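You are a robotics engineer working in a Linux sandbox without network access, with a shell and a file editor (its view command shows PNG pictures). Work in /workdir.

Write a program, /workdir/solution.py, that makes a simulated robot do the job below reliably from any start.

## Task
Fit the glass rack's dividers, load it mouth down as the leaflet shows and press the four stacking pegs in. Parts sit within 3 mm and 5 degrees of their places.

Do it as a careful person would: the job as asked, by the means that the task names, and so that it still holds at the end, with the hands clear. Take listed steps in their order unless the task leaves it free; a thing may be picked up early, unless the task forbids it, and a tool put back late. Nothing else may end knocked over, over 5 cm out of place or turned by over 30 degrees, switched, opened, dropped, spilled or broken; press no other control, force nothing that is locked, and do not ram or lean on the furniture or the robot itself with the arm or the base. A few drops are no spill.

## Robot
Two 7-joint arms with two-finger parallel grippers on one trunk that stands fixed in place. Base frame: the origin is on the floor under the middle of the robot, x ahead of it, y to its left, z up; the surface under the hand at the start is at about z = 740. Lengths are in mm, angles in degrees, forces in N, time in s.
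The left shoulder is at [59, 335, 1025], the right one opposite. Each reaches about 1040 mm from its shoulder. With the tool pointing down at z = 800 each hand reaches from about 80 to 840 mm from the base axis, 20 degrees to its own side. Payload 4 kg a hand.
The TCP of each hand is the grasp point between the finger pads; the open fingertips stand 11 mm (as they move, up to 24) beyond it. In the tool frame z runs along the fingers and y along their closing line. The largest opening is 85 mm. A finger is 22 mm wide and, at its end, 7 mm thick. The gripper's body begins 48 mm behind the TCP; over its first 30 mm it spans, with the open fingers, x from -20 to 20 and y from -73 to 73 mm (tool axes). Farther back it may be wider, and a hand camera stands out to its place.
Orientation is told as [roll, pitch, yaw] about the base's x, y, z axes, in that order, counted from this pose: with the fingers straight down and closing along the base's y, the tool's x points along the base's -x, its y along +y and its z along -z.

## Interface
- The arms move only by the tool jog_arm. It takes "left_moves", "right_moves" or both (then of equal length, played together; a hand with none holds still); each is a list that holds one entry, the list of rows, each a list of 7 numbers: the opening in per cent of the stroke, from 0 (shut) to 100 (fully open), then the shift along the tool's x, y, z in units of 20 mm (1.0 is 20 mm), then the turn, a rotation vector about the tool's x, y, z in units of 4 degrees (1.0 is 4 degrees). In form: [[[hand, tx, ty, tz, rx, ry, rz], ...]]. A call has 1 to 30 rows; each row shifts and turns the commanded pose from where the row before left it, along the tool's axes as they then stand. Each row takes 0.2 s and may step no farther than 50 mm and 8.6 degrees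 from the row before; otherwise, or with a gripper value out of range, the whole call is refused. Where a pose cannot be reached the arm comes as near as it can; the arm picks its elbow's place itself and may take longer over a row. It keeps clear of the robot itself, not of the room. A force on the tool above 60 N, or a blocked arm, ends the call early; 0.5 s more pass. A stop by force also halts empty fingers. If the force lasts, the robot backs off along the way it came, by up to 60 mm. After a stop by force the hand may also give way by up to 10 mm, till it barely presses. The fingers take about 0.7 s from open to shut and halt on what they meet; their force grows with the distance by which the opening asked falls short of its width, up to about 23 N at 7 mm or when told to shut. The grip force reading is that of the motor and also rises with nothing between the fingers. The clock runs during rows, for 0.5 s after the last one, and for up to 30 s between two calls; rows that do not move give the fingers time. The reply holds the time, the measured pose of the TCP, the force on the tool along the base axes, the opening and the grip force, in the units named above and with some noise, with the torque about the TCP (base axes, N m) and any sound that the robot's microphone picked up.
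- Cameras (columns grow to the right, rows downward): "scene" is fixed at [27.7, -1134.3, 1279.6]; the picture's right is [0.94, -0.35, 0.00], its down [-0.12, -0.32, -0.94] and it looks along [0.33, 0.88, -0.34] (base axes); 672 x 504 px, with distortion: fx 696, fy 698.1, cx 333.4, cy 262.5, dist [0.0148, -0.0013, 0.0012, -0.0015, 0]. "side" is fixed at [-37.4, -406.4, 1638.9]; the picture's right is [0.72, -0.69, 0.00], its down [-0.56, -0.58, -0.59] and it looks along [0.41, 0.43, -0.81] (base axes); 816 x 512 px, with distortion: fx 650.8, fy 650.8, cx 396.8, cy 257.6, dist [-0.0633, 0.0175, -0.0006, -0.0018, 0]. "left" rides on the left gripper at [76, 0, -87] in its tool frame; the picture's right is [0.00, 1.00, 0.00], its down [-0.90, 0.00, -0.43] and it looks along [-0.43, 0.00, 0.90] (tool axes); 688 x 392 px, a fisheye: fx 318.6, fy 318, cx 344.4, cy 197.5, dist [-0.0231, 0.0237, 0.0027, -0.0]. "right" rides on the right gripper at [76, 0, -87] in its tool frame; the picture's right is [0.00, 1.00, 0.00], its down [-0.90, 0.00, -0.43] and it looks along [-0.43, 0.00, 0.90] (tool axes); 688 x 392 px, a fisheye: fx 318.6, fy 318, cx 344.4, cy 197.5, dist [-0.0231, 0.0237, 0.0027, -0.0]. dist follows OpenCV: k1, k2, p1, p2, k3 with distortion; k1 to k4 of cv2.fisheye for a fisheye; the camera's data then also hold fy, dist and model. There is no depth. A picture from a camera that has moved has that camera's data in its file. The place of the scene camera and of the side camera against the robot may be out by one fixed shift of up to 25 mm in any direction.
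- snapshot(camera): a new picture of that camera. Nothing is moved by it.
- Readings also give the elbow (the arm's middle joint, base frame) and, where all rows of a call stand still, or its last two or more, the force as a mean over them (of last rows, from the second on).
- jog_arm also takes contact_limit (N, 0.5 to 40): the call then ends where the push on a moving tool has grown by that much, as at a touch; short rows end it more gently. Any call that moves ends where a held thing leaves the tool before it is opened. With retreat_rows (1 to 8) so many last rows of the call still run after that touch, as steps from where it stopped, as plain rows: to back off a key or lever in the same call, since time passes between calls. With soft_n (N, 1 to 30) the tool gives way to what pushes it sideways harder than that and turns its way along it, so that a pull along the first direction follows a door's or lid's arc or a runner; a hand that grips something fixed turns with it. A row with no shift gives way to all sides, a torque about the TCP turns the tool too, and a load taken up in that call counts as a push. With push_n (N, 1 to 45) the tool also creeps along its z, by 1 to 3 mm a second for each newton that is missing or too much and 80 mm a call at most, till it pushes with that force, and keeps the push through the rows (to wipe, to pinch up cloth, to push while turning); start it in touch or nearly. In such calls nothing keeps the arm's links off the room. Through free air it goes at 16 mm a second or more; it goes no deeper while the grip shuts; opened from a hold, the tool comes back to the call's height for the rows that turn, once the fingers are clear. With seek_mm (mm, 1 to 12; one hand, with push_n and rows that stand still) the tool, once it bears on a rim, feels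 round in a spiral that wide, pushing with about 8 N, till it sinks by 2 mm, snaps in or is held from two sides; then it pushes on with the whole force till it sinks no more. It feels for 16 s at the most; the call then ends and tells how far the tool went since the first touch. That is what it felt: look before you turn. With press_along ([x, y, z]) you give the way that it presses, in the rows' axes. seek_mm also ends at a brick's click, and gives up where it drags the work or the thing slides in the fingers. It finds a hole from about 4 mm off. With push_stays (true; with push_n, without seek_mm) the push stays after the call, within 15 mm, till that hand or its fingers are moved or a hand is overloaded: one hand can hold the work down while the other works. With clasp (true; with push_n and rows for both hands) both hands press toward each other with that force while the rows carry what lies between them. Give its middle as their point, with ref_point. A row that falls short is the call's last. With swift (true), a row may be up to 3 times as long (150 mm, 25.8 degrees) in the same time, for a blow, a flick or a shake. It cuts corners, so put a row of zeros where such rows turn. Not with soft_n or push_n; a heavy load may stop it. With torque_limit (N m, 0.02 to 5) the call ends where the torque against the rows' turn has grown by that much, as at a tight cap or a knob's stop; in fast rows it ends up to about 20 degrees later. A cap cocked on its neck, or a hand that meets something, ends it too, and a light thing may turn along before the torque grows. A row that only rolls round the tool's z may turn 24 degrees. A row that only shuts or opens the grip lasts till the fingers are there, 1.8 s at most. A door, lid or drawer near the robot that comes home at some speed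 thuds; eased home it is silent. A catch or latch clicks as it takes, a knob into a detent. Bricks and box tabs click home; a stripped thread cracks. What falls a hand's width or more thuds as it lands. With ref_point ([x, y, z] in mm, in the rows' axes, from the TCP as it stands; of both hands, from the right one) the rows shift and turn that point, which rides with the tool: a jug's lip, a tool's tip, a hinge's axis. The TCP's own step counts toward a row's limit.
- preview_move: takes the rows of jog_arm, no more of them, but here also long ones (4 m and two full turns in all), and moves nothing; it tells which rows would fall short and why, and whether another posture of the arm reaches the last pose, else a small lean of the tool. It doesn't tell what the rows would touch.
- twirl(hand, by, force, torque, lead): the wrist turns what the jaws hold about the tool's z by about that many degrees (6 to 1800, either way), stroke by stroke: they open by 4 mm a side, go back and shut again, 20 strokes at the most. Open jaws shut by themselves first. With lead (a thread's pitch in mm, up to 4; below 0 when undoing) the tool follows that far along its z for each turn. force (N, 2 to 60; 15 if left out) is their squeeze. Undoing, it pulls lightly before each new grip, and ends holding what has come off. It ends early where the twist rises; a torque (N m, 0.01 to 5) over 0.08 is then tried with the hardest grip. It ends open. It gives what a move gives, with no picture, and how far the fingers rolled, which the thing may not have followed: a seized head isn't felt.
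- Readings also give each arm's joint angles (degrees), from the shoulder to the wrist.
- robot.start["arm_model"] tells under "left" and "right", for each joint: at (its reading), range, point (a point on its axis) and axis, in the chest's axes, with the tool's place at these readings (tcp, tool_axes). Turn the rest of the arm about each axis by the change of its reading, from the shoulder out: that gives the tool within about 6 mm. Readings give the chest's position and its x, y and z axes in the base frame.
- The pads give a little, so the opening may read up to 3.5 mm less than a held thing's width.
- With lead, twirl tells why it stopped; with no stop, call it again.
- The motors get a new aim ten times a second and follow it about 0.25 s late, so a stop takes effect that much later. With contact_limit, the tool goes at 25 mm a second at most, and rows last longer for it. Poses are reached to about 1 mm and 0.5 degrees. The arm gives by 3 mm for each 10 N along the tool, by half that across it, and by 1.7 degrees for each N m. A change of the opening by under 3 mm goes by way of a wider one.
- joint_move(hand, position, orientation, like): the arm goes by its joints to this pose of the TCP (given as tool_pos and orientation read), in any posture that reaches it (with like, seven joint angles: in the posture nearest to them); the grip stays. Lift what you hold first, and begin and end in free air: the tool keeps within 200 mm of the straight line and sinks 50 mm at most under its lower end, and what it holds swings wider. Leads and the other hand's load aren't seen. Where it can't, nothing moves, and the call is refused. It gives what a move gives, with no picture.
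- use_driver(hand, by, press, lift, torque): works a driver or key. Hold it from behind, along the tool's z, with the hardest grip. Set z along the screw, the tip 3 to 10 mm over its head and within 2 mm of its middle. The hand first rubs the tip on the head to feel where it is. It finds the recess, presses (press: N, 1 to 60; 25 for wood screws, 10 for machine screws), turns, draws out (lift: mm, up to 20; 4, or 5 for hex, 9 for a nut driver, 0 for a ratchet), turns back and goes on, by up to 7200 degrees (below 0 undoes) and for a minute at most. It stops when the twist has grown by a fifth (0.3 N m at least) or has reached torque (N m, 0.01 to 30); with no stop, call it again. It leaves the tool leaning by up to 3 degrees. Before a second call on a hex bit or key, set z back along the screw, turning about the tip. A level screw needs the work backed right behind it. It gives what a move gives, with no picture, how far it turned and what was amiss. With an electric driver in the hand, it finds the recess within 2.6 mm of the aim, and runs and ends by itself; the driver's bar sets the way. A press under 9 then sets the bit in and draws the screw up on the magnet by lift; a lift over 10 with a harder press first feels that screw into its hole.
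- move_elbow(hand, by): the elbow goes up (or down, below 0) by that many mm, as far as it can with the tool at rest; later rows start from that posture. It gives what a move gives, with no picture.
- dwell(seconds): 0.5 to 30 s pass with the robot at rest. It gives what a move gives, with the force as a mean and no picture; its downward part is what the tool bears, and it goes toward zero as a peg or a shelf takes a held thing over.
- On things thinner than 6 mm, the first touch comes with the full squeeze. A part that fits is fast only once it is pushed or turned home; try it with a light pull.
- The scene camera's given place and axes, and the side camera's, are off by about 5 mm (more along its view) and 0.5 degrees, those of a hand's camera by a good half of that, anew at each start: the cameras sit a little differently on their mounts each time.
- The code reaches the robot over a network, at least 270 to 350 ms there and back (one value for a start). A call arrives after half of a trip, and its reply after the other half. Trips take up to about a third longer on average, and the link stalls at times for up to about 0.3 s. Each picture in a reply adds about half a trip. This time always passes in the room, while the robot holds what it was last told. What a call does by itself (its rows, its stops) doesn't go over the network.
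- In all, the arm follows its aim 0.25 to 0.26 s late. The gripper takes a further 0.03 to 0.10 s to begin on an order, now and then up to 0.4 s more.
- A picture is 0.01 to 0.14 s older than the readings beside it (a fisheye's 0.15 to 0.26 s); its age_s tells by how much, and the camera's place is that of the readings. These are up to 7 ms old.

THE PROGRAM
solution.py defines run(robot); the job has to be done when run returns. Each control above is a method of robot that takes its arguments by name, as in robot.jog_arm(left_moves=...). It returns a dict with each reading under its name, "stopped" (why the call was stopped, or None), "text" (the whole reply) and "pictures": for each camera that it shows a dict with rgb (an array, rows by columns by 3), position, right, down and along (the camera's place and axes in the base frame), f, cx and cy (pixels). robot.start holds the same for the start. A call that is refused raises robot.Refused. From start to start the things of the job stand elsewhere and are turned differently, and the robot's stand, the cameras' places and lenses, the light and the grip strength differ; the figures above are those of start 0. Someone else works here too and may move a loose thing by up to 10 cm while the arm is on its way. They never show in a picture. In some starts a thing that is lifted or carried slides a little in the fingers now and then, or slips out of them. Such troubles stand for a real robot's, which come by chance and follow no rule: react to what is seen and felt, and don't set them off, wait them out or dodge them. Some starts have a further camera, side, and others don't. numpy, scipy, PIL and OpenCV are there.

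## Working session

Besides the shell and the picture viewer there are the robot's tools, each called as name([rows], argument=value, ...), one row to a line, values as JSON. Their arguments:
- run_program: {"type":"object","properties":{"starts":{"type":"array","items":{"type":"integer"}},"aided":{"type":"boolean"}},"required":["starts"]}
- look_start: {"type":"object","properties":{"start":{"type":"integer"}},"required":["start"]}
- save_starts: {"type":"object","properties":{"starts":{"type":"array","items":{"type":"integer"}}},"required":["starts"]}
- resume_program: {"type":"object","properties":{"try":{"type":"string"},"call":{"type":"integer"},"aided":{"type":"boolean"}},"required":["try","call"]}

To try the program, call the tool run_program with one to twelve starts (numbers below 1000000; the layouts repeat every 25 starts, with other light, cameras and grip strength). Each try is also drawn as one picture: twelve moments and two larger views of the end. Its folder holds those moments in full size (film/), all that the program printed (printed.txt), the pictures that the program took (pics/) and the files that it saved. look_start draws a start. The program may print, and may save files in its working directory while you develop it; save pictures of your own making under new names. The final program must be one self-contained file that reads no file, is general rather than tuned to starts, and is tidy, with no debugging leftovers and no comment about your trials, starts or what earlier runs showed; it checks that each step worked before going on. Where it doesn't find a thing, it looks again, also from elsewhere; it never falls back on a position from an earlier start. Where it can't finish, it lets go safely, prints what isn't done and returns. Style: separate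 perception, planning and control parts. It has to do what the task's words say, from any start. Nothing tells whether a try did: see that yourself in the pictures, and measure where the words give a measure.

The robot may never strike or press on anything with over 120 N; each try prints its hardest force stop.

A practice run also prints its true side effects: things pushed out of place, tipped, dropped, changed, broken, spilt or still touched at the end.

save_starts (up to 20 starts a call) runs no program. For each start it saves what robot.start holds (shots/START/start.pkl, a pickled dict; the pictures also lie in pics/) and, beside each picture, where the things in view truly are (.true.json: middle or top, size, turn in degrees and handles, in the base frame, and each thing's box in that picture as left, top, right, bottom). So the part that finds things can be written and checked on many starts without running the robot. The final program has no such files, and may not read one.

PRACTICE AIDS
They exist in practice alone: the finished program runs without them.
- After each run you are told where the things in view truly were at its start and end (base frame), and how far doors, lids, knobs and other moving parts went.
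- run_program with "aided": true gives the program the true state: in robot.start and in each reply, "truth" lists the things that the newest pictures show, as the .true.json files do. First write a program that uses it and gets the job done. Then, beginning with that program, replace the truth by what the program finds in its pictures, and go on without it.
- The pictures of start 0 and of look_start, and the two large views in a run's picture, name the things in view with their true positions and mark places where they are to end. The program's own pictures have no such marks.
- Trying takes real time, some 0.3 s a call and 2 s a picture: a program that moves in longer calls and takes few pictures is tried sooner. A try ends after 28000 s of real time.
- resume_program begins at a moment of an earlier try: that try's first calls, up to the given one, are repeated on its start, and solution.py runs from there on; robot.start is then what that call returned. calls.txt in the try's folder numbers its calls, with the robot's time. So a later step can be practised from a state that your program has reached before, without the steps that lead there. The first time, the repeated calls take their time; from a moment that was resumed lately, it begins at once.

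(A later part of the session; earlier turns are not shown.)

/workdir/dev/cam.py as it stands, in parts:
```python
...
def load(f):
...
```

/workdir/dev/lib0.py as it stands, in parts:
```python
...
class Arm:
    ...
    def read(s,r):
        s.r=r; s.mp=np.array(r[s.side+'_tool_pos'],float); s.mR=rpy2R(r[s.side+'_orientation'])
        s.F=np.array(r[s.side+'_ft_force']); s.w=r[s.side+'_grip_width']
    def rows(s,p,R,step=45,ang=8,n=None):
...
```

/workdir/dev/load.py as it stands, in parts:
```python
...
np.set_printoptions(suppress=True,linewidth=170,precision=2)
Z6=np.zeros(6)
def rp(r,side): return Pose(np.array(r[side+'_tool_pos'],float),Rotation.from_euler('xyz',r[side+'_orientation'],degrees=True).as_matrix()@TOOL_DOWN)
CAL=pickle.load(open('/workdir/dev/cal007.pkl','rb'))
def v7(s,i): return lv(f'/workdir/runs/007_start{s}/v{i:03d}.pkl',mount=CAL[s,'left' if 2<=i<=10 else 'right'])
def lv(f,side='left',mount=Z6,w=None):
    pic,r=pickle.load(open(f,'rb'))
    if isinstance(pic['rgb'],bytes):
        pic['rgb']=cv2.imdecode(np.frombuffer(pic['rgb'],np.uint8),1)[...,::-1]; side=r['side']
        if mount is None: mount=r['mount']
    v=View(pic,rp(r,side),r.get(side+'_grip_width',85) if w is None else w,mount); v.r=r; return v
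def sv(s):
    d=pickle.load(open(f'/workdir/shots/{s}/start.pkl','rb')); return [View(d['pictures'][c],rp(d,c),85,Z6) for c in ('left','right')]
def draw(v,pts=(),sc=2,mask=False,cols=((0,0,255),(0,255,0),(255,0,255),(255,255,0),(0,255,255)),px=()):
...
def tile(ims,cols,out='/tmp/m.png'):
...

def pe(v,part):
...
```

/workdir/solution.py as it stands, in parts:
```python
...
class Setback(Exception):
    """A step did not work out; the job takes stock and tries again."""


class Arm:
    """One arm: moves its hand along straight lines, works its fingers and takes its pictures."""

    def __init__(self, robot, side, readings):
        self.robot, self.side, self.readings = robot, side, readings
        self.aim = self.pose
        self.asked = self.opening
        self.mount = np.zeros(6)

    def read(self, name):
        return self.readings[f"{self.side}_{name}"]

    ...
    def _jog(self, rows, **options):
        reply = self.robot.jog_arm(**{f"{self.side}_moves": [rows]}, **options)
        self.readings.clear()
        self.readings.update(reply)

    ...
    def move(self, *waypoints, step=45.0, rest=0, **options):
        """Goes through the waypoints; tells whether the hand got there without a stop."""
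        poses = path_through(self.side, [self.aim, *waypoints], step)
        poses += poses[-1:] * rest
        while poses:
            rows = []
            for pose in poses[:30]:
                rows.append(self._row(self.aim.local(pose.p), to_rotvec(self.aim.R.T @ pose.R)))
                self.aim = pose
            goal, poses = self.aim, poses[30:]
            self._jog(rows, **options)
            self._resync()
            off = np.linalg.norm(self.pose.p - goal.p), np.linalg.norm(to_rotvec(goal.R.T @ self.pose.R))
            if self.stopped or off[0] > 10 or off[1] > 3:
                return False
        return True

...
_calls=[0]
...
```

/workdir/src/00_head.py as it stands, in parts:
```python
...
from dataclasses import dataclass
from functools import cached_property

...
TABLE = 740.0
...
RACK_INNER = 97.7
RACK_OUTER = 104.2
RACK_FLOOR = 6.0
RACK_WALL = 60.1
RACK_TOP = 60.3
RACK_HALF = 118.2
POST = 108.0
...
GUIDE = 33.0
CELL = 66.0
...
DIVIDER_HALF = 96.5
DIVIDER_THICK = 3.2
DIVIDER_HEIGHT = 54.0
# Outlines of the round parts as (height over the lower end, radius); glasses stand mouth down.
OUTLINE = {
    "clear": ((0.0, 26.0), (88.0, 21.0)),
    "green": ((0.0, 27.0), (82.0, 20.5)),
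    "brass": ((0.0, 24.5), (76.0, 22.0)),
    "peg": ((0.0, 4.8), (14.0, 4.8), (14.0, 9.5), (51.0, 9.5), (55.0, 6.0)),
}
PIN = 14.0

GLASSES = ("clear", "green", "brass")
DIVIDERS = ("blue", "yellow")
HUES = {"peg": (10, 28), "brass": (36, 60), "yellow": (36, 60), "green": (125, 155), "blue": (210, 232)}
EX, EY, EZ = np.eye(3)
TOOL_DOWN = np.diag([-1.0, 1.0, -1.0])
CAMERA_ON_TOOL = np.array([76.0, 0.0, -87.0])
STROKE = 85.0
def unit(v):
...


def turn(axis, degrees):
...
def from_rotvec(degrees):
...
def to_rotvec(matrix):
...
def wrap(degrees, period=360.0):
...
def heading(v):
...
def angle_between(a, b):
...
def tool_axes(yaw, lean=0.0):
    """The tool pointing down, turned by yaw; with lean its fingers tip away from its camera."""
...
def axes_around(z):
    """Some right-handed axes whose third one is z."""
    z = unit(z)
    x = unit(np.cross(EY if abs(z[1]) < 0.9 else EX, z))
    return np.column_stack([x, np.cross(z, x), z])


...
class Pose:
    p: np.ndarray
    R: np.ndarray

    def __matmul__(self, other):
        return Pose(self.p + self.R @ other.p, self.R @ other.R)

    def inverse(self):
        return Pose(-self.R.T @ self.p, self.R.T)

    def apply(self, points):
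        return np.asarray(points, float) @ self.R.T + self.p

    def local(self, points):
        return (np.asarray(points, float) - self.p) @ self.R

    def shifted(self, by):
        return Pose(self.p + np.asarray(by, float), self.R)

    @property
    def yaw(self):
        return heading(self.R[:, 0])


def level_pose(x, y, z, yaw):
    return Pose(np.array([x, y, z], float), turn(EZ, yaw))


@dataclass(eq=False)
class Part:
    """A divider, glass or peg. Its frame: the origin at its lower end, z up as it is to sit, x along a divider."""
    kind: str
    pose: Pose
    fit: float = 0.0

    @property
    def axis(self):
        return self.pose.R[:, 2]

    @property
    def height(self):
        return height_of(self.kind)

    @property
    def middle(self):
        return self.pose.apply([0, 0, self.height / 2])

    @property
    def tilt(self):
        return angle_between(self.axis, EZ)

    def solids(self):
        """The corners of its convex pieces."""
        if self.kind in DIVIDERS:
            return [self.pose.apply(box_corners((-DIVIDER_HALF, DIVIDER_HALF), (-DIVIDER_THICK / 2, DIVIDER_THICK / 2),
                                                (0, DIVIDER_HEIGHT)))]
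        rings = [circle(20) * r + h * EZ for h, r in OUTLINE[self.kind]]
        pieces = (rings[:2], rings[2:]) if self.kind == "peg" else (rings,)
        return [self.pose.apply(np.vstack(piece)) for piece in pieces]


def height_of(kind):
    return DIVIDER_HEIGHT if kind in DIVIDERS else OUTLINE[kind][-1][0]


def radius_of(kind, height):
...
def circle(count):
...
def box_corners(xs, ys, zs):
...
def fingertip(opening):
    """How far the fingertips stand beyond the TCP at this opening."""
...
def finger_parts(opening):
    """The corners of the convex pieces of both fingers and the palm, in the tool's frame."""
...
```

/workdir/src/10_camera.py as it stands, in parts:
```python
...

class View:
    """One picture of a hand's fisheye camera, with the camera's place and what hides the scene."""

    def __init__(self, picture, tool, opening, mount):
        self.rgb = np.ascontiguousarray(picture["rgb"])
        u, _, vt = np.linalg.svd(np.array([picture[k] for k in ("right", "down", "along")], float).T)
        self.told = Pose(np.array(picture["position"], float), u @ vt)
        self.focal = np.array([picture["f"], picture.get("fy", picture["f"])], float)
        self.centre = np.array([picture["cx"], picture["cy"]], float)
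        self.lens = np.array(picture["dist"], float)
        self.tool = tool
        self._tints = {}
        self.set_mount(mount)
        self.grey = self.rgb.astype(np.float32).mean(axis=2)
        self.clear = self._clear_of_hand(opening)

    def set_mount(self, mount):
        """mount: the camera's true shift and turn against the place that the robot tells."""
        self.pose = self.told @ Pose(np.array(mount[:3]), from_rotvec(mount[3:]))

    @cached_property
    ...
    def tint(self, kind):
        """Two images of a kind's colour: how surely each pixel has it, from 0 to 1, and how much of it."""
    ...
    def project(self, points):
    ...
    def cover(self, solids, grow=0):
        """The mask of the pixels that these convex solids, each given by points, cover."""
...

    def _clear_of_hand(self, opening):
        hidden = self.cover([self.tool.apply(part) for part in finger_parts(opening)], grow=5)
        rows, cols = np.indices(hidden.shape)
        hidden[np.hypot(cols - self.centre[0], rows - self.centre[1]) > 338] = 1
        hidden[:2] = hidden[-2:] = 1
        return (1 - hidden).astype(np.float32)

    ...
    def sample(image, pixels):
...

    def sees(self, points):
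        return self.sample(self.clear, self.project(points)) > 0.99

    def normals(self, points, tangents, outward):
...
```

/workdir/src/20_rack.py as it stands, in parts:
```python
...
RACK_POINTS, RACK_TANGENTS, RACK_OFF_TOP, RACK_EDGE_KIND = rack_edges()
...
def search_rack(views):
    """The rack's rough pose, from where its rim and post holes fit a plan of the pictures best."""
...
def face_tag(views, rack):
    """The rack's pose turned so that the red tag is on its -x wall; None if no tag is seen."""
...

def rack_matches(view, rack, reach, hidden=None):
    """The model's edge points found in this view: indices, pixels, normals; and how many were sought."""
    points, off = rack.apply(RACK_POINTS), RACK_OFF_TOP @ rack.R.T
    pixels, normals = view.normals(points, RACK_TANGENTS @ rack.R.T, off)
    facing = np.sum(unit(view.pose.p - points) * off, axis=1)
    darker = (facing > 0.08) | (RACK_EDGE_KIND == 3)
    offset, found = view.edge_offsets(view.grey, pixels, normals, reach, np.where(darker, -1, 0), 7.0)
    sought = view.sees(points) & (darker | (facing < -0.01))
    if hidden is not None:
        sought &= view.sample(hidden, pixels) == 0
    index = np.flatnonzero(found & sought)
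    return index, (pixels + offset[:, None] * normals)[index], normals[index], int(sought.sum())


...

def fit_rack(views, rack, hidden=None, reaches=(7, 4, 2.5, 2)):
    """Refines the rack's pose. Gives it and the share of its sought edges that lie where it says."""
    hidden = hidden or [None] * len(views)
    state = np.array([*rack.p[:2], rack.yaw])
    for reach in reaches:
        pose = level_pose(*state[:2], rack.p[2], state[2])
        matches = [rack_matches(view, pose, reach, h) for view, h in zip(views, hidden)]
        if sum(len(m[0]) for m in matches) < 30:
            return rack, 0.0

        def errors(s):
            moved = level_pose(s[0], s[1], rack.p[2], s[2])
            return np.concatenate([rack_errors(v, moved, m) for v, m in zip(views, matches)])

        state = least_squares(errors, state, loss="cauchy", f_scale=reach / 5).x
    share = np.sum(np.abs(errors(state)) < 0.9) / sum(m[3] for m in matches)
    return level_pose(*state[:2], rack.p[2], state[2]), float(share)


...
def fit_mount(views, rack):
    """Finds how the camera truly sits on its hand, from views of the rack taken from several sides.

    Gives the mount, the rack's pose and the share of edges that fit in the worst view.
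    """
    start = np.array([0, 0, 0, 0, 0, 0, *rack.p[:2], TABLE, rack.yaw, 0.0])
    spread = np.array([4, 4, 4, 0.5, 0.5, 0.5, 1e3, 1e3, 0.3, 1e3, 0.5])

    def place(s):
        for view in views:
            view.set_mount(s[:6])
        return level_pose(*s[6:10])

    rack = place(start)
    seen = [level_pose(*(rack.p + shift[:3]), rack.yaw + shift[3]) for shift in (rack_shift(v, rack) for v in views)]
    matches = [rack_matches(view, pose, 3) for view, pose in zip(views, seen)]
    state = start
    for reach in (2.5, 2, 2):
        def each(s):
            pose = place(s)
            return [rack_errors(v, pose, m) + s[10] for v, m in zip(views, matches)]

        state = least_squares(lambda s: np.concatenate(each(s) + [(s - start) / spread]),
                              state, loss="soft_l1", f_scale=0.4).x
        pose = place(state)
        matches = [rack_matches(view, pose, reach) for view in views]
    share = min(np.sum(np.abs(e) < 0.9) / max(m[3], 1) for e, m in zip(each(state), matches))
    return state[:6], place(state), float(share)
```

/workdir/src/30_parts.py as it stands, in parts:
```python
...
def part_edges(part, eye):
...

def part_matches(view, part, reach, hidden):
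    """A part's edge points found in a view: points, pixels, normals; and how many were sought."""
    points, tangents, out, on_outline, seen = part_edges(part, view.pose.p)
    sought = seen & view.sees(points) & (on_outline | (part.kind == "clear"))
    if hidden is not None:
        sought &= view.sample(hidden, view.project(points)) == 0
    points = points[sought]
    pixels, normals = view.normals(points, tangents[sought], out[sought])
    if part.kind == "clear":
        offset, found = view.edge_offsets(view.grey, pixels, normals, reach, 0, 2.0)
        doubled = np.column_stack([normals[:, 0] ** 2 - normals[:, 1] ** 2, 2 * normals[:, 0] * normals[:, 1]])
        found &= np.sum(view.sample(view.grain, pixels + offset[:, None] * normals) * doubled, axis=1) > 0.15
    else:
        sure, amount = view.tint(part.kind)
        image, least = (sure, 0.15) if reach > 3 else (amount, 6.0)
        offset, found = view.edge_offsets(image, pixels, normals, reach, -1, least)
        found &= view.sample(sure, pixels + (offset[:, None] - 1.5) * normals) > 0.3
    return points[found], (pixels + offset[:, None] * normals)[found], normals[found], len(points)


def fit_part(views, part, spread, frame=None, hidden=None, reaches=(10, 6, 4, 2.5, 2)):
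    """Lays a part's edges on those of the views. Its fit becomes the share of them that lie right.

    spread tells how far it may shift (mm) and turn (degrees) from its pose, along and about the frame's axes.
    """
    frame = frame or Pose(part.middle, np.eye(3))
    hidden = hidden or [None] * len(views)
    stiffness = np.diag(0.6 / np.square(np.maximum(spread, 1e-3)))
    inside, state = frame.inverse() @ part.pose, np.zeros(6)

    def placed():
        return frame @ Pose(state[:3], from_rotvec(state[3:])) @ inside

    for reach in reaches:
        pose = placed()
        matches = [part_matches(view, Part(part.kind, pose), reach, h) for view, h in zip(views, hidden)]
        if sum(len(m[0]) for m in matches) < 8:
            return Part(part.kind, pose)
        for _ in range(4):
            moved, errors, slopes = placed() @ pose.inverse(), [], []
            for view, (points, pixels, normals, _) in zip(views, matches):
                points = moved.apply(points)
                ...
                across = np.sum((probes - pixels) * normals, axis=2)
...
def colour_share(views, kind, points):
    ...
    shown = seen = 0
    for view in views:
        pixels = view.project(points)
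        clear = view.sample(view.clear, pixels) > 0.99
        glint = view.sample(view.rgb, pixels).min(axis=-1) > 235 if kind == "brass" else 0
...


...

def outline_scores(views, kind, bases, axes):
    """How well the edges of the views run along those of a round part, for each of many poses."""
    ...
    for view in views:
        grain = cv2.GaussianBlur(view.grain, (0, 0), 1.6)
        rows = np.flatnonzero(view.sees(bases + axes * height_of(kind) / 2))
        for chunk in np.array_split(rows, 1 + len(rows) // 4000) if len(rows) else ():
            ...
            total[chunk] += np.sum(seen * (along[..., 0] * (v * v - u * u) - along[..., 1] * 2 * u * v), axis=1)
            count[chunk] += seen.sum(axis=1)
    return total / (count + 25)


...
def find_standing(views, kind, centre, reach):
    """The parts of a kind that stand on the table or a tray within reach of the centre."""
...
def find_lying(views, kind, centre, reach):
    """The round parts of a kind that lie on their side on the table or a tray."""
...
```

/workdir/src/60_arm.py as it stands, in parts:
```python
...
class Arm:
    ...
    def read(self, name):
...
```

View /tmp/m.png

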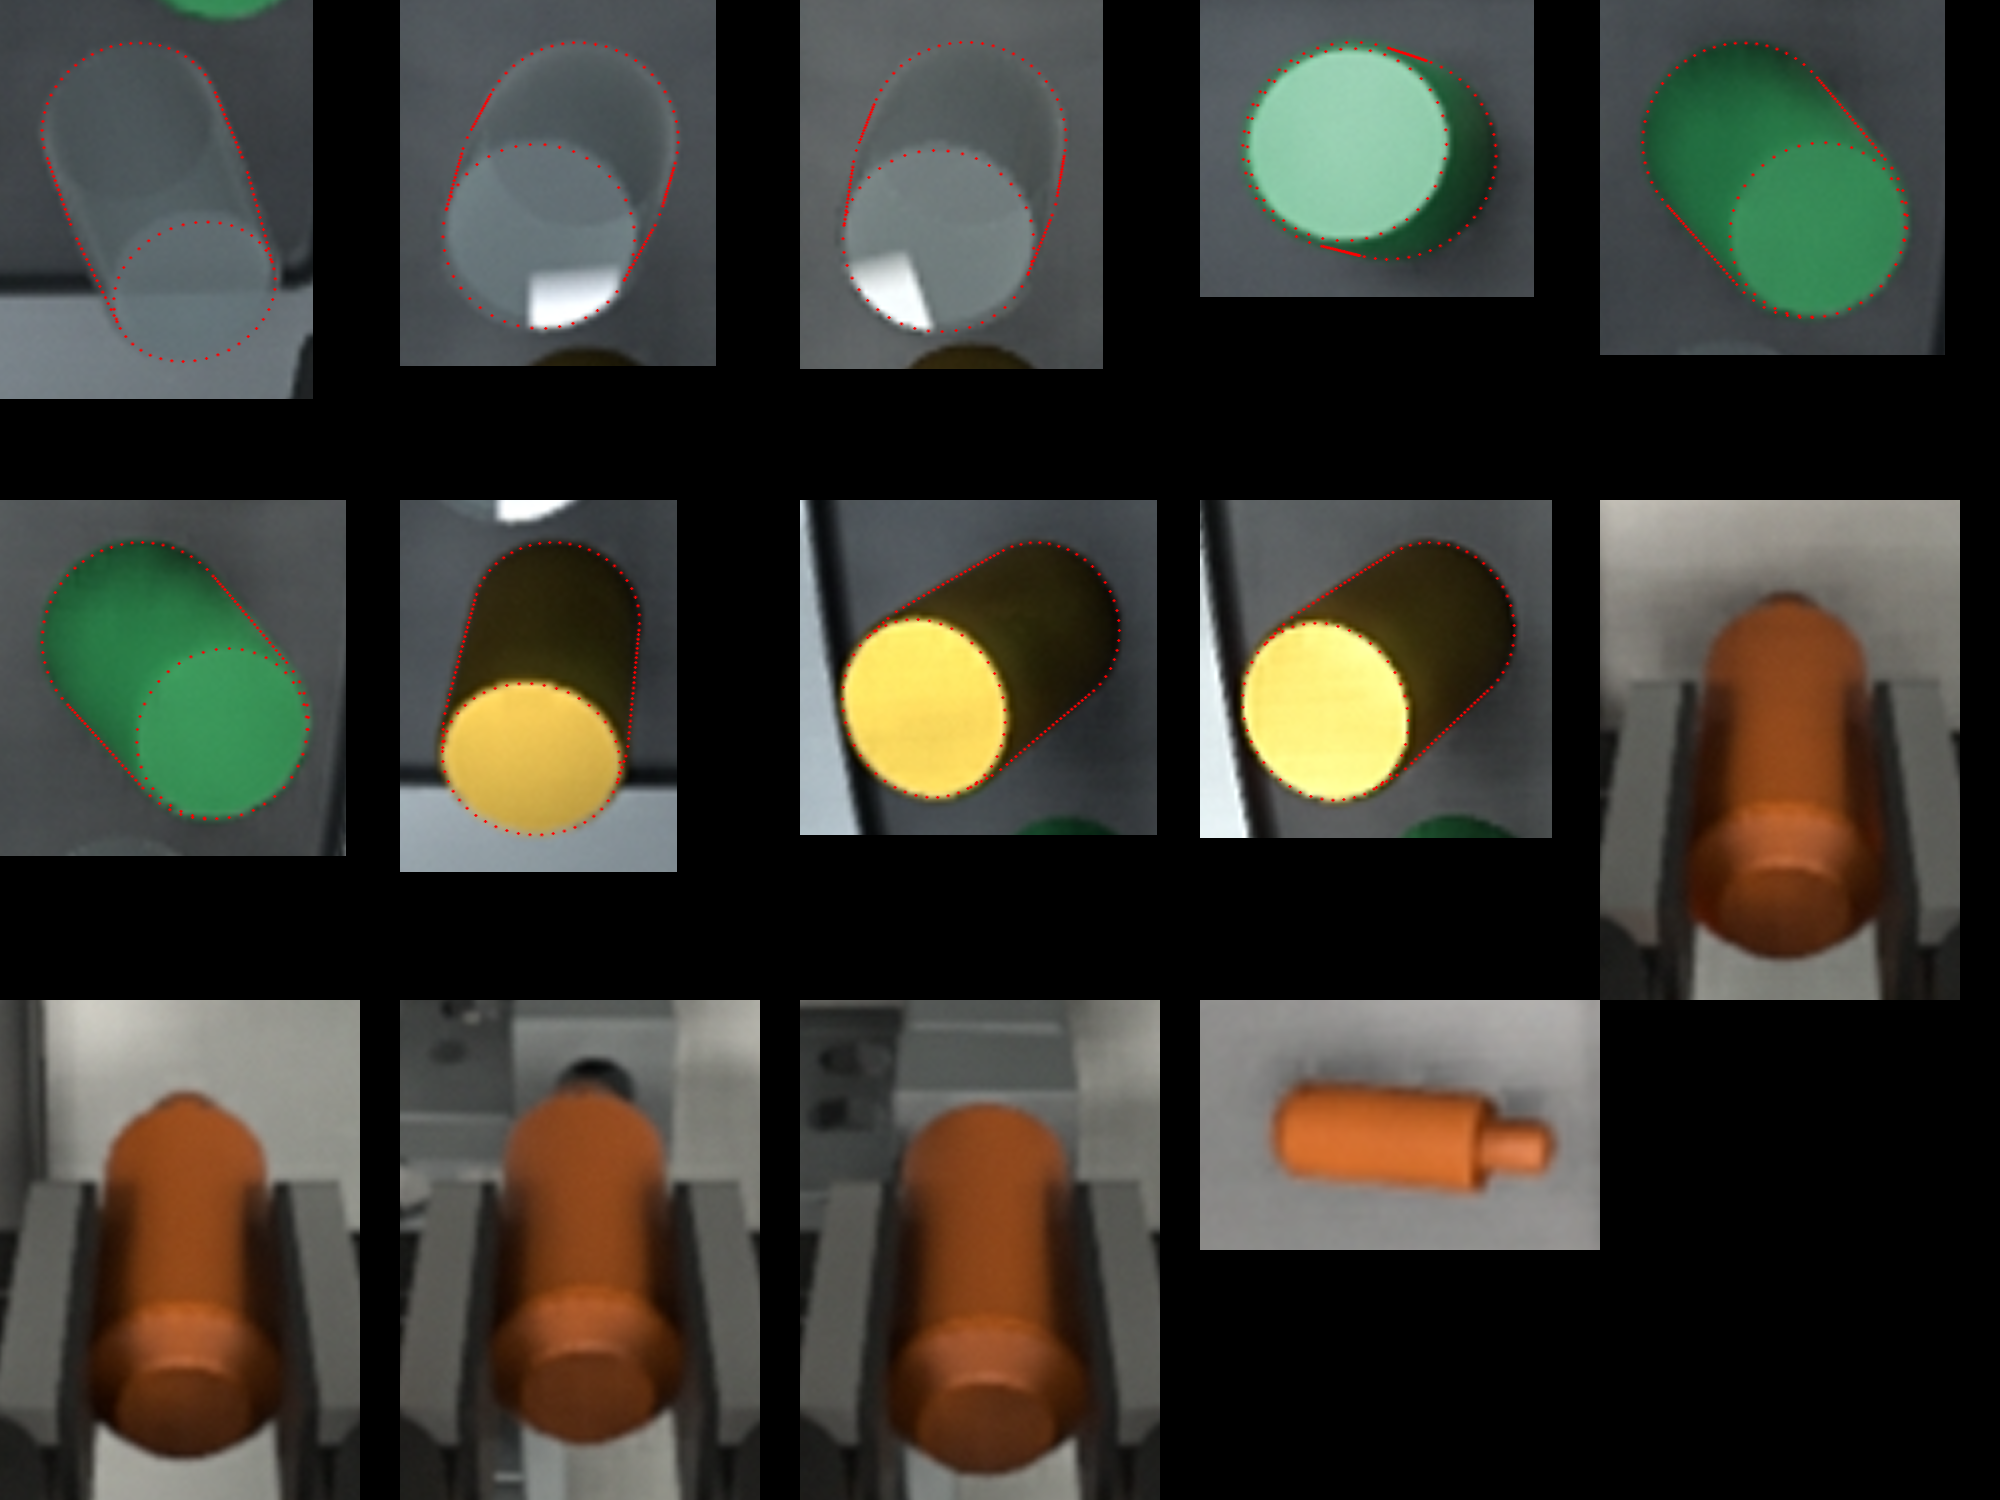

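```bash
cd /workdir && python3 - <<'EOF'
s=open('src/00_head.py').read()
a=s.index("OUTLINE = {"); b=s.index("PIN = 14.0")
s=s[:a]+'''OUTLINE = {
    "clear": ((0.0, 26.1), (84.0, 21.0), (88.0, 19.0)),
    "green": ((0.0, 26.6), (78.2, 20.5), (82.3, 18.7)),
    "brass": ((0.0, 24.0), (72.5, 21.8), (76.0, 20.6)),
    "peg": ((0.0, 3.6), (1.5, 4.8), (14.0, 4.8), (14.0, 9.5), (50.5, 9.5), (55.0, 6.3)),
}
'''+s[b:]
s=s.replace('''GLASSES = ("clear", "green", "brass")
''','''# The leaflet's page: x to the reader's right from its middle, y up its slope from the table.
PAGE_HALF = 210.0
PAGE_FOOT, PAGE_TOP = 8.0, 307.0
PAGE_SLOPE = 60.0
PAGE_PLAN = (100.2, 51.0)
PAGE_CELL = 19.3

GLASSES = ("clear", "green", "brass")
''')
s=s.replace('''HUES =''','''COUNT = {"blue": 2, "yellow": 2, "clear": 3, "green": 3, "brass": 3, "peg": 4}
NAMES = {"blue": "blue divider", "yellow": "yellow divider", "clear": "tasting glass",
         "green": "green beaker", "brass": "brass measure", "peg": "stacking peg"}
HUES =''')
s=s.replace('''    """Some right-handed axes whose third one is z."""
    z = unit(z)
    x = unit(np.cross(EY if abs(z[1]) < 0.9 else EX, z))
    return np.column_stack([x, np.cross(z, x), z])
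''','''    """Right-handed axes whose third one is z; where z leans, the second one is level."""
    z = unit(z)
    y = unit(np.cross(z, EZ if abs(z[2]) < 0.99 else EX))
    return np.column_stack([np.cross(y, z), y, z])
''')
a=s.index("    def solids(self):"); b=s.index("def height_of")
s=s[:a]+'''    @property
    def block(self):
        return Block.spanning(self.pose, (-DIVIDER_HALF, DIVIDER_HALF), (-DIVIDER_THICK / 2, DIVIDER_THICK / 2),
                              (0, DIVIDER_HEIGHT))

    def surface(self):
        """Points spread over its skin."""
        if self.kind in DIVIDERS:
            return self.pose.apply(box_corners(np.linspace(-DIVIDER_HALF, DIVIDER_HALF, 25), (0,),
                                               np.linspace(0, DIVIDER_HEIGHT, 4)))
        heights = np.linspace(0, self.height, 7)
        return self.pose.apply(np.vstack([circle(12) * radius_of(self.kind, h) + h * EZ for h in heights]))

    def distance(self, points):
        if self.kind in DIVIDERS:
            return self.block.distance(points)
        q = self.pose.local(points)
        beside = np.hypot(q[..., 0], q[..., 1]) - radius_of(self.kind, q[..., 2])
        beyond = np.abs(q[..., 2] - self.height / 2) - self.height / 2
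        return np.hypot(np.maximum(beside, 0), np.maximum(beyond, 0)) + np.minimum(np.maximum(beside, beyond), 0)


@dataclass(eq=False)
class Block:
    pose: Pose
    half: np.ndarray

    @staticmethod
    def spanning(frame, *spans):
        return Block(Pose(frame.apply(np.mean(spans, axis=1)), frame.R), np.ptp(spans, axis=1) / 2)

    def distance(self, points):
        q = np.abs(self.pose.local(points)) - self.half
        return np.linalg.norm(np.maximum(q, 0), axis=-1) + np.minimum(q.max(axis=-1), 0)


@dataclass(eq=False)
class Leaflet:
    """The leaflet on its stand. Its frame: the origin under the middle of its foot, x away from the reader."""
    pose: Pose

    @property
    def page(self):
        slope = turn(EY, -PAGE_SLOPE) @ EX
        return self.pose @ Pose(np.zeros(3), np.column_stack([-EY, slope, np.cross(-EY, slope)]))

    def distance(self, points):
        q, top = self.pose.local(points), PAGE_TOP * turn(EY, -PAGE_SLOPE) @ EX
        return np.maximum.reduce([self.page.local(points)[..., 2], np.abs(q[..., 1]) - PAGE_HALF, -q[..., 0],
                                  q[..., 0] - top[0] - 10, q[..., 2] - top[2]]) - 3


def rack_blocks(rack):
    post = (2 * POST - RACK_HALF, RACK_HALF)
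    blocks = [Block.spanning(rack, (-RACK_INNER, RACK_INNER), (-RACK_INNER, RACK_INNER), (0, RACK_FLOOR))]
    for quarter in range(4):
        frame = rack @ level_pose(0, 0, 0, 90 * quarter)
        blocks += [Block.spanning(frame, (RACK_INNER, RACK_OUTER), (-POST, POST), (0, RACK_WALL)),
                   Block.spanning(frame, post, post, (0, RACK_TOP))]
    return blocks


def clearance(obstacles, points, radii=0.0, enough=30.0):
    """The least gap between balls at these points and the obstacles, as far as it is under enough."""
    middle = (points.min(axis=0) + points.max(axis=0)) / 2
    extent = np.max(np.linalg.norm(points - middle, axis=1) + radii)
    for obstacle in obstacles:
        if obstacle.distance(middle) - extent < enough:
            enough = min(enough, float(np.min(obstacle.distance(points) - radii)))
    return enough


'''+s[b:]
s+='''

def body_balls():
    """The hand behind its fingers, with its camera and wrist, as balls (x, y, z, radius) in the tool's frame."""
    wrist = [(0, 0, z, 46) for z in np.arange(-125.0, -340, -25)]
    camera = [(x, y, -102, 21) for x in (45, 66, 86) for y in (-10, 10)]
    housing = [(45, y, -195, 32) for y in (-25, 0, 25)]
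    return np.array(wrist + camera + housing, float)


@lru_cache(maxsize=None)
def hand_balls(opening):
    """The whole hand at this opening, as balls (x, y, z, radius) in the tool's frame."""
    shares = np.linspace(0, 1, 7)[:, None]
    points = np.vstack([a + shares * (b - a) for part in finger_parts(opening)
                        for a, b in itertools.combinations(part, 2)])
    points = points[np.argsort(-np.abs(points) @ (1, 1, 0), kind="stable")]
    cell = np.where(points[:, 2:] > -20, 3.0, 9.0)
    points = points[np.unique(np.hstack([np.floor(points / cell), cell]), axis=0, return_index=True)[1]]
    return np.vstack([np.column_stack([points, np.zeros(len(points))]), body_balls()])
'''
s=s.replace("from functools import cached_property","from functools import cached_property, lru_cache")
open('src/00_head.py','w').write(s)

s=open('src/10_camera.py').read()
s=s.replace("def __init__(self, picture, tool, opening, mount):","def __init__(self, picture, hand_solids, mount):")
s=s.replace("        self.tool = tool\n","")
s=s.replace("self.clear = self._clear_of_hand(opening)","self.clear = self._clear_of(hand_solids)")
s=s.replace('''    def _clear_of_hand(self, opening):
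        hidden = self.cover([self.tool.apply(part) for part in finger_parts(opening)], grow=5)
''','''    def _clear_of(self, hand_solids):
        hidden = self.cover(hand_solids, grow=4)
''')
s=s.replace('''        """mount: the camera's true shift and turn against the place that the robot tells."""
        self.pose = self.told @ Pose(np.array(mount[:3]), from_rotvec(mount[3:]))
''','''        """mount: the camera's true shift and turn on its hand, and the shift of all that its arm reads."""
        self.pose = (self.told @ Pose(np.array(mount[:3]), from_rotvec(mount[3:6]))).shifted(mount[6:])
''')
s=s.replace('''    def sees(self, points):
        return self.sample(self.clear, self.project(points)) > 0.99
''','''    def sees(self, points, obstacles=()):
        """Which of the points are in the picture and hidden by neither a hand nor an obstacle."""
        seen = self.sample(self.clear, self.project(points)) > 0.99
        if len(obstacles) and seen.any():
            lines = points[:, None] + unit(self.pose.p - points)[:, None] * np.arange(5.0, 130, 3.5)[:, None]
            for obstacle in obstacles:
                near = seen & (obstacle.distance(lines[:, 2::5]).min(axis=1) < 11)
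                seen[near] = obstacle.distance(lines[near]).min(axis=1) > 1.0
        return seen
''')
open('src/10_camera.py','w').write(s)

s=open('src/20_rack.py').read()
s=s.replace("def rack_matches(view, rack, reach, hidden=None):","def rack_matches(view, rack, reach, seen=True):")
s=s.replace('''    sought = view.sees(points) & (darker | (facing < -0.01))
    if hidden is not None:
        sought &= view.sample(hidden, pixels) == 0
''','''    sought = seen & view.sees(points) & (darker | (facing < -0.01))
''')
s=s.replace("def fit_rack(views, rack, hidden=None, reaches=(7, 4, 2.5, 2)):","def fit_rack(views, rack, obstacles=(), reaches=(4, 2.5, 2)):")
s=s.replace("    hidden = hidden or [None] * len(views)\n","    seen = [view.sees(rack.apply(RACK_POINTS), obstacles) for view in views]\n")
s=s.replace("rack_matches(view, pose, reach, h) for view, h in zip(views, hidden)","rack_matches(view, pose, reach, s) for view, s in zip(views, seen)")
s=s.replace("spread = np.array([4, 4, 4, 0.5, 0.5, 0.5, 1e3, 1e3, 0.3, 1e3, 0.5])","spread = np.array([4, 4, 4, 0.5, 0.5, 0.5, 1e3, 1e3, 0.6, 1e3, 0.5])")
s=s.replace("view.set_mount(s[:6])","view.set_mount(np.append(s[:6], np.zeros(3)))")
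open('src/20_rack.py','w').write(s)

s=open('src/30_parts.py').read()
s=s.replace('''def part_matches(view, part, reach, hidden):''','''def part_matches(view, part, reach, obstacles):''')
s=s.replace('''    sought = seen & view.sees(points) & (on_outline | (part.kind == "clear"))
    if hidden is not None:
        sought &= view.sample(hidden, view.project(points)) == 0
''','''    sought = seen & (on_outline | (part.kind == "clear"))
    sought[sought] = view.sees(points[sought], obstacles)
''')
s=s.replace("frame=None, hidden=None, reaches","frame=None, obstacles=(), reaches")
s=s.replace("    hidden = hidden or [None] * len(views)\n","    obstacles = [obstacle for obstacle in obstacles if obstacle.distance(part.middle) < 160]\n")
s=s.replace("part_matches(view, Part(part.kind, pose), reach, h) for view, h in zip(views, hidden)","part_matches(view, Part(part.kind, pose), reach, obstacles) for view in views")
open('src/30_parts.py','w').write(s)

s=open('dev/load.py').read()
s=s.replace("Z6=np.zeros(6)","Z6=np.zeros(9)")
s=s.replace("v=View(pic,rp(r,side),r.get(side+'_grip_width',85) if w is None else w,mount); v.r=r;","""mount=np.r_[mount,np.zeros(9-len(mount))]; T=rp(r,side).shifted(mount[6:]); w=r.get(side+'_grip_width',85) if w is None else w
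    v=View(pic,r.get('solids') or [T.apply(p) for p in finger_parts(w)],mount); v.tool=T; v.r=r;""")
s=s.replace("View(d['pictures'][c],rp(d,c),85,Z6)","View(d['pictures'][c],[rp(d,c).apply(p) for p in finger_parts(85)],Z6)")
s=s.replace("def lv(f,side='left',mount=Z6,w=None):","def lv(f,side='left',mount=None,w=None):").replace("    mount=np.r_","    if mount is None: mount=Z6\n    mount=np.r_")
open('dev/load.py','w').write(s)
EOF
cat > src/35_leaflet.py <<'EOF'


# ---- The leaflet

def page_points(rows):
    return np.array([(a, b, 0.0) for a, b in rows])


def leaflet_contrast(views, poses):
    """How much darker than the paper round them the page's drawings look, for each pose of the leaflet."""
    a, b = PAGE_PLAN
    ink = page_points([(a + i, b + j) for i in (-24, 0, 24) for j in (-24, 0, 24)]
                      + [(-101 + i, 50 + j) for i in (-20, 0, 20) for j in (-8, 8)]
                      + [(i, 128) for i in (-160, -142, -60, -42, 42, 58)])
    paper = page_points([(a + i, b + j) for i in (-44, 44) for j in (-22, 0, 22)]
                        + [(i, j) for i in (-185, -160, -38, -15, 20, 175) for j in (30, 70)]
                        + [(i, j) for i in (-100, 0, 125, 175) for j in (115, 150)])
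    pages = [Leaflet(pose).page for pose in poses]
    origins, axes = np.array([page.p for page in pages]), np.array([page.R for page in pages])
    points = origins[:, None] + np.einsum("nij,mj->nmi", axes, np.vstack([ink, paper]))
    score = np.zeros(len(poses))
    for view in views:
        pixels = view.project(points)
        shade = view.sample(np.log(cv2.GaussianBlur(view.grey, (0, 0), 2.5) + 12), pixels)
        seen = view.sample(view.clear, pixels)
        white = np.sum((shade * seen)[:, len(ink):], axis=1) / np.maximum(seen[:, len(ink):].sum(axis=1), 1)
        darker = white[:, None] - shade
        score += np.sum((np.clip(darker, -0.4, 0.4) * seen)[:, :len(ink)], axis=1)
        score -= np.sum((np.minimum(np.abs(darker), 0.4) * seen)[:, len(ink):], axis=1) * 1.5
    return score / len(ink)


def leaflet_lines(views, poses):
    """How well the edges of the views run along the page's rules and borders, for each pose of the leaflet."""
    across = [(a, b) for b in (PAGE_FOOT, 13.5, 101, 189) for a in np.arange(-190.0, 191, 20)]
    upward = [(a, b) for a in (-PAGE_HALF, -201.3, 0, 201.3, PAGE_HALF) for b in np.arange(20.0, 100, 8)]
    upward += [(a, b) for a in (-PAGE_HALF, -100.6, 0, 100.6, PAGE_HALF) for b in np.arange(110.0, 270, 16)]
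    points, tangents = page_points(across + upward), np.array([EX] * len(across) + [EY] * len(upward))
    pages = [Leaflet(pose).page for pose in poses]
    here, ahead = (np.array([page.apply(p) for page in pages]) for p in (points, points + tangents))
    return sum(grain_along(view, here, ahead - here).mean(axis=1) for view in views)


def find_leaflet(views):
    """The leaflet, or None if the views don't show it."""
    def best(score, around, *ranges):
        poses = [level_pose(around.p[0] + x, around.p[1] + y, TABLE, around.yaw + yaw)
                 for x, y, yaw in itertools.product(*(np.arange(-r, r + 0.01, step) for r, step in ranges))]
        scores = score(views, poses)
        return poses[int(scores.argmax())], scores.max()

    pose, _ = best(leaflet_contrast, level_pose(680, 0, TABLE, 0), (200, 8), (240, 10), (12, 6))
    pose, contrast = best(leaflet_contrast, pose, (9, 3), (12, 3), (6, 2))
    pose, _ = best(leaflet_lines, pose, (6, 1.5), (6, 1.5), (3, 1))
    return Leaflet(pose) if contrast > 0.12 else None


def read_plan(views, leaflet):
    """Which glass the leaflet's plan shows in each cell, keyed by the cell's x and y in the rack; None if unclear."""
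    plan = {}
    for row, column in itertools.product((1, 0, -1), repeat=2):
        dot = page_points([PAGE_PLAN]) + PAGE_CELL * np.array([-column, row, 0]) + 2.5 * circle(6)
        points = leaflet.page.apply(dot)
        shares = {kind: max(np.mean(view.sample(view.tint(kind)[0], view.project(points)) * view.sees(points))
                            for view in views) for kind in ("green", "brass")}
        kind = max(shares, key=shares.get)
        plan[row * CELL, column * CELL] = kind if shares[kind] > 0.5 else "clear"
    return plan if all(list(plan.values()).count(kind) == COUNT[kind] for kind in GLASSES) else None
EOF
python3 - <<'EOF'
s=open('/workdir/src/30_parts.py').read()
s=s.replace('''def outline_scores(''','''def grain_along(view, points, tangents):
    """How well the view's edges run along the tangents at these points, from -1 to 1."""
    pixels = view.project(points)
    u, v = np.moveaxis(unit(view.project(points + tangents) - pixels), -1, 0)
    grain = view.sample(cv2.GaussianBlur(view.grain, (0, 0), 1.6), pixels)
    return grain[..., 0] * (v * v - u * u) - grain[..., 1] * 2 * u * v


def outline_scores(''')
s=s.replace("        grain = cv2.GaussianBlur(view.grain, (0, 0), 1.6)\n        rows","        rows")
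a=s.index("            pixels = view.project(points)\n            u, v"); b=s.index("            count[chunk]")
s=s[:a]+"            total[chunk] += np.sum(seen * grain_along(view, points, tangents), axis=1)\n"+s[b:]
open('/workdir/src/30_parts.py','w').write(s)
EOF
cat > /tmp/a.py <<'EOF'
exec(open('/workdir/dev/load.py').read())
print(len(hand_balls(30)),len(hand_balls(60)))
for s in (0,4,8,11,27,31,32,35):
    vs=[lv(f'/workdir/runs/007_start{s}/v{i:03d}.pkl') for i in (1,2)]
    t=time.time(); L=find_leaflet(vs); t=time.time()-t
    v2=[v7(s,i) for i in (2,3,4,11,13)]
    L2=find_leaflet(v2)
    pl=read_plan(v2,L2)
    print(s,L.pose.p,round(L.pose.yaw,1),leaflet_contrast(vs,[L.pose]),round(t,1),L2.pose.p,round(L2.pose.yaw,1),leaflet_contrast(v2,[L2.pose]),pl and ''.join(k[0] for k in pl.values()),CAL[s,'rack'][0])
EOF
python3 /tmp/a.py
```

```text
1053 859
0 [569.5  -7.  740. ] 0.0 [0.55] 0.9 [570.   0. 740.] 0.0 [1.11] cccgggbbb [418.92  -8.85 740.  ]
4 [710.5 -99.  740. ] -1.0 [0.23] 1.0 [ 718. -100.  740.] 1.0 [0.98] cccgggbbb [566.64 -97.58 739.98]
8 [667.5  97.  740. ] 1.0 [0.56] 0.9 [667. 100. 740.] 0.0 [1.21] cccgggbbb [463.3   97.88 739.99]
11 [725.   0. 740.] 0.0 [0.52] 0.9 [722.    1.5 740. ] -1.0 [1.38] cccgggbbb [516.92  13.61 739.99]
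27 [670.  43. 740.] 0.0 [0.65] 0.9 [670.5  46.  740. ] 0.0 [1.28] cccgggbbb [515.24  24.96 740.  ]
31 [664.  50. 740.] 1.0 [0.63] 0.8 [667.5  50.  740. ] 1.0 [1.27] cccgggbbb [521.41  43.79 740.01]
32 [662.  -45.5 740. ] -2.0 [0.27] 0.9 [668.5 -50.  740. ] 0.0 [1.21] cccgggbbb [432.08 -46.17 739.99]
35 [663.   -8.5 740. ] -2.0 [0.44] 0.8 [674. -10. 740.] -1.0 [1.2] cccgggbbb [505.89  -4.44 740.  ]
```

```bash
cd /workdir && cat > src/40_scene.py <<'EOF'


# ---- What is known of the scene

@dataclass(eq=False)
class Place:
    """Where a part belongs and, once it is there, how it truly sits; both in the rack's frame."""
    kind: str
    pose: Pose
    filled: Pose = None

    def error(self, pose):
        """How far a part in this pose is from the place, in mm and in degrees."""
        here, there = Part(self.kind, pose), Part(self.kind, self.pose)
        twist = abs(wrap(pose.yaw - self.pose.yaw, 180)) if self.kind in DIVIDERS else 0.0
        return float(np.linalg.norm(here.middle - there.middle)), float(np.hypot(here.tilt, twist))


def rack_places(plan):
    """All places in the order of the leaflet's steps."""
    places = [Place("blue", level_pose(x, 0, RACK_FLOOR, 90)) for x in (GUIDE, -GUIDE)]
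    places += [Place("yellow", level_pose(0, y, RACK_FLOOR, 0)) for y in (GUIDE, -GUIDE)]
    places += [Place(kind, level_pose(*cell, RACK_FLOOR, 0)) for kind in GLASSES for cell in plan if plan[cell] == kind]
    return places + [Place("peg", level_pose(x, y, RACK_TOP - PIN, 0)) for x in (POST, -POST) for y in (POST, -POST)]


class Scene:
    """The rack, the leaflet and the parts, kept up to date from the pictures."""

    def __init__(self):
        self.rack = None
        self.leaflet = None
        self.places = []
        self.loose = []
        self.mirages = []

    def seated(self, but=None):
        return [Part(place.kind, self.rack @ place.filled) for place in self.places if place.filled and place is not but]

    def things(self, but=None):
        return [part for part in self.loose if part is not but] + self.seated(but)

    def obstacles(self, but=None):
        return (self.things(but) + (rack_blocks(self.rack) if self.rack else [])
                + ([self.leaflet] if self.leaflet else []))

    def missing(self, kind):
        return COUNT[kind] - sum(part.kind == kind for part in self.things())

    def over_rack(self, point, margin=0.0):
        return np.abs(self.rack.local(point)[:2]).max() < RACK_OUTER + margin

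    def follow_rack(self, views, hiding=()):
        """Finds the rack where it was, or else wherever it has been moved to; tells whether it did."""
        for reaches in ((3, 2, 2), (9, 6, 4, 2.5, 2)):
            rack, share = fit_rack(views, self.rack, self.things() + list(hiding), reaches)
            if share > RACK_FIT:
                self.rack = rack
                return True
        rack = search_rack(views)
        rack = face_tag(views, rack) or level_pose(*rack.p, self.rack.yaw + wrap(rack.yaw - self.rack.yaw, 90))
        carried = [Part(place.kind, rack @ place.filled) for place in self.places if place.filled]
        rack, share = fit_rack(views, rack, self.loose + carried + list(hiding), (9, 6, 4, 2.5, 2))
        if share > RACK_FIT:
            self.rack = rack
        return share > RACK_FIT

    def has_room(self, part):
        inner = part.middle + 0.6 * (part.surface() - part.middle)
        return (clearance(self.obstacles(), inner) > -1.0
                and all(kind != part.kind or np.linalg.norm(spot - part.middle) > 10 for kind, spot in self.mirages))

    def discover(self, views, kind, centre, reach):
        """Adds the parts of this kind that the views show near the centre and that are still missing."""
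        if self.missing(kind) <= 0:
            return
        found = find_standing(views, kind, centre, reach)
        if kind == "peg" or (kind in GLASSES and np.max(reach) < 260
                             and sum(p.fit > SURE_FIT and self.has_room(p) for p in found) < self.missing(kind)):
            found += find_lying(views, kind, centre, reach)
        for part in sorted(found, key=lambda p: -p.fit):
            if self.missing(kind) > 0 and self.has_room(part):
                part = refit(views, part, self.obstacles())
                if part.fit > GOOD_FIT and not (kind == "clear" and self.over_rack(part.middle)):
                    self.loose.append(part)

    def recheck(self, views, centre, reach):
        """Looks whether the loose parts near the centre are still there, and where those that aren't have gone."""
        for part in list(self.loose):
            others = self.obstacles(but=part)
            if part.distance(centre) > reach or not in_sight(views, part, others):
                continue
            seen = refit(views, part, others)
            if seen.fit > GOOD_FIT:
                part.pose, part.fit = seen.pose, seen.fit
            else:
                self.loose.remove(part)
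        for kind in ("green", "brass", "peg", "blue", "yellow", "clear"):
            self.discover(views, kind, centre, reach + 20)

    def measure(self, views, place):
        """The part that sits at a place as the views show it, in the rack's frame."""
        guess = Part(place.kind, self.rack @ (place.filled or place.pose))
        spread = (3, 2, 1.5, 1.5, 0.7, 1) if place.kind in DIVIDERS else (4, 4, 1, 0.7, 0.7, 0)
        if place.kind == "peg":
            spread = (0.7, 0.7, 4, 1.5, 1.5, 0)
        others = self.obstacles(but=place)
        part = max((fit_part(views, guess, spread, Pose(guess.middle, guess.pose.R), others, reaches)
                    for reaches in ((3, 2.5, 2), (10, 6, 4, 2.5, 2))), key=lambda p: p.fit)
        return Part(part.kind, self.rack.inverse() @ part.pose, part.fit)
EOF
cat >> src/30_parts.py <<'EOF'


def in_sight(views, part, obstacles):
    """Whether most of a part's outline would show in one of the views."""
    obstacles = [obstacle for obstacle in obstacles if obstacle.distance(part.middle) < 160]
    for view in views:
        points, _, _, on_outline, seen = part_edges(part, view.pose.p)
        points = points[on_outline & seen]
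        if np.linalg.norm(part.middle - view.pose.p) < 480 and view.sees(points, obstacles).mean() > 0.6:
            return True
    return False


def refit(views, part, obstacles):
    """Fits a part at rest anew, near the pose that it was known to have."""
    if part.kind in DIVIDERS:
        spread, frame = (4, 4, 0.7, 0.7, 0.2, 2), Pose(part.middle, part.pose.R)
    else:
        spread, frame = (4, 4, 0.7, 0, 0, 0) if part.tilt < 3 else (4, 4, 1.5, 2, 2, 4), None
    fits = [fit_part(views, part, spread, frame, obstacles, (4, 2.5, 2))]
    if fits[0].fit < SURE_FIT:
        fits.append(fit_part(views, part, spread, frame, obstacles, (10, 7, 4, 2.5, 2)))
    return max(fits, key=lambda p: p.fit)


def fit_held(views, kind, tool, in_hand, obstacles):
    """Finds how a part sits in the fingers; it can have slid along them and swung about their closing line."""
    pads = Pose(tool.apply([0, 0, 10]), tool.R)
    best = None
    for x, z, swing in ((0, 0, 0), (0, 7, 0), (6, 3, 0), (-6, 3, 0), (0, 3, 9), (0, 3, -9), (0, 14, 0),
                        (12, 3, 0), (-12, 3, 0), (0, 3, 18), (0, 3, -18)):
        guess = pads @ Pose(np.array([x, 0, z]), turn(EY, swing)) @ pads.inverse() @ tool @ in_hand
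        reaches = (4, 3, 2.5, 2) if best is None else (10, 7, 4, 2.5, 2)
        part = fit_part(views, Part(kind, guess), (3, 0.3, 3, 0.4, 3, 0.4), pads, obstacles, reaches)
        if best is None or part.fit > best.fit + 0.06:
            best = part
        if best.fit > SURE_FIT:
            break
    return Part(kind, tool.inverse() @ best.pose, best.fit)
EOF
python3 - <<'EOF'
s=open('/workdir/src/10_camera.py').read()
s=s.replace('''class View:''','''# The share of a model's edges that has to lie on the picture's.
RACK_FIT = 0.55
GOOD_FIT = 0.45
SURE_FIT = 0.65


class View:''')
open('/workdir/src/10_camera.py','w').write(s)
EOF
cat > src/50_plan.py <<'EOF'


# ======================================================================================
# Planning
# ======================================================================================

SIDES = {"left": 1, "right": -1}
HIGH_HOVER, LOW_HOVER = 90.0, 42.0


def hand_angles(side, R):
    """The tool's lean as a level rotation vector, and its yaw counted within what this arm's wrist turns through."""
    axis = np.cross(-EZ, R[:, 2])
    lean = unit(axis) * angle_between(-EZ, R[:, 2])
    middle = 135.0 * SIDES[side]
    return np.array([lean[0], lean[1], middle + wrap(heading(from_rotvec(-lean) @ R @ -EX) - middle)])


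def path_through(side, waypoints, step, turn_step=8.4):
    """Poses along straight lines through the waypoints, no more than a step apart, each waypoint twice."""
    poses = []
    for a, b in zip(waypoints, waypoints[1:]):
        first, last = hand_angles(side, a.R), hand_angles(side, b.R)
        change = np.hypot(*(last - first)[:2]) + abs(last[2] - first[2])
        count = int(max(1, np.ceil(np.linalg.norm(b.p - a.p) / step), np.ceil(change / turn_step)))
        poses += poses[-1:]
        for share in np.arange(1, count + 1) / count:
            x, y, yaw = first + share * (last - first)
            poses.append(Pose(a.p + share * (b.p - a.p), from_rotvec([x, y, 0]) @ tool_axes(yaw)))
    return poses


def backed(tool, by):
    return tool.shifted(-by * tool.R[:, 2])


def raised(tool, by):
    return tool.shifted(by * EZ)


def entry_height(kind):
    """How far over its seat a part is held while the cameras check it."""
    return PIN + 16 if kind == "peg" else DIVIDER_HEIGHT + 18


def grip_width(kind):
    return DIVIDER_THICK if kind in DIVIDERS else 19.0 if kind == "peg" else 45.0


def release_opening(kind):
    return grip_width(kind) + (8 if kind in GLASSES else 11)


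def turns_of(kind):
    """The turns about its upright that leave a part looking the same."""
    return [level_pose(0, 0, 0, yaw) for yaw in range(0, 360, 180 if kind in DIVIDERS else 15)]


def grips_for(part):
    """Ways to hold a part, the best first: their cost, and the tool's pose in the part's frame."""
    kind, upright = part.kind, part.tilt < 20
    rows = []
    if kind in DIVIDERS:
        for lean, along in itertools.product((0, 15, -15, 30, -30), (-10, 0, 10, -17, 17, -52, 52, -66, 66, -80, 80)):
            rows.append((abs(lean) + 0.3 * abs(along + 6), lean, [along, 0, 40], 12))
    else:
        height = 37 if kind == "peg" else 68 if upright else part.height - 20
        for lean in (0, 15, -15, 30, -30, 45, -45) if upright else (45, 60, 75, 90, -45, -60, -75, -90, 30, -30):
            past = 12.0
            if kind == "peg" and not upright:
                past = (7.5 - 11 * np.cos(np.radians(lean))) / abs(np.sin(np.radians(lean)))
            rows.append((abs(lean) + 20 * (abs(lean) == 30 and not upright), lean,
                         [0, 0, height - 0.5 * (12 - past) * abs(np.cos(np.radians(lean)))], past))
    tip = fingertip(grip_width(kind))
    return [(cost, backed(Pose(np.array(point, float), tool_axes(0, lean)), tip - past))
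            for cost, lean, point, past in sorted(rows, key=lambda row: row[0])]


@dataclass
class Fetch:
    """A plan to pick a part up: which hand holds it how, and where it could then go."""
    cost: float
    side: str
    part: Part
    grip: Pose
    opening: float
    end: Pose

    @property
    def tool(self):
        return self.part.pose @ self.grip


class Planner:
    """Chooses grips, ways and viewpoints that are within reach and keep the hands clear of things."""

    def __init__(self, scene, start):
        self.scene = scene
        self.shoulder, self.span, self.wrist = {}, {}, {}
        chest = Pose(np.array(start["chest position"], float), np.array(start["chest axes"], float).T)
        for side in SIDES:
            model = start["arm_model"][side]
            shoulder, elbow, wrist = np.array(model["point"], float)[[1, 3, 5]]
            self.shoulder[side] = chest.apply(shoulder)
            self.span[side] = np.linalg.norm(elbow - shoulder) + np.linalg.norm(wrist - elbow)
            self.wrist[side] = np.linalg.norm(model["tcp"] - wrist)
        self.random = np.random.default_rng(0)
        self.daring = 0.0

    def whim(self):
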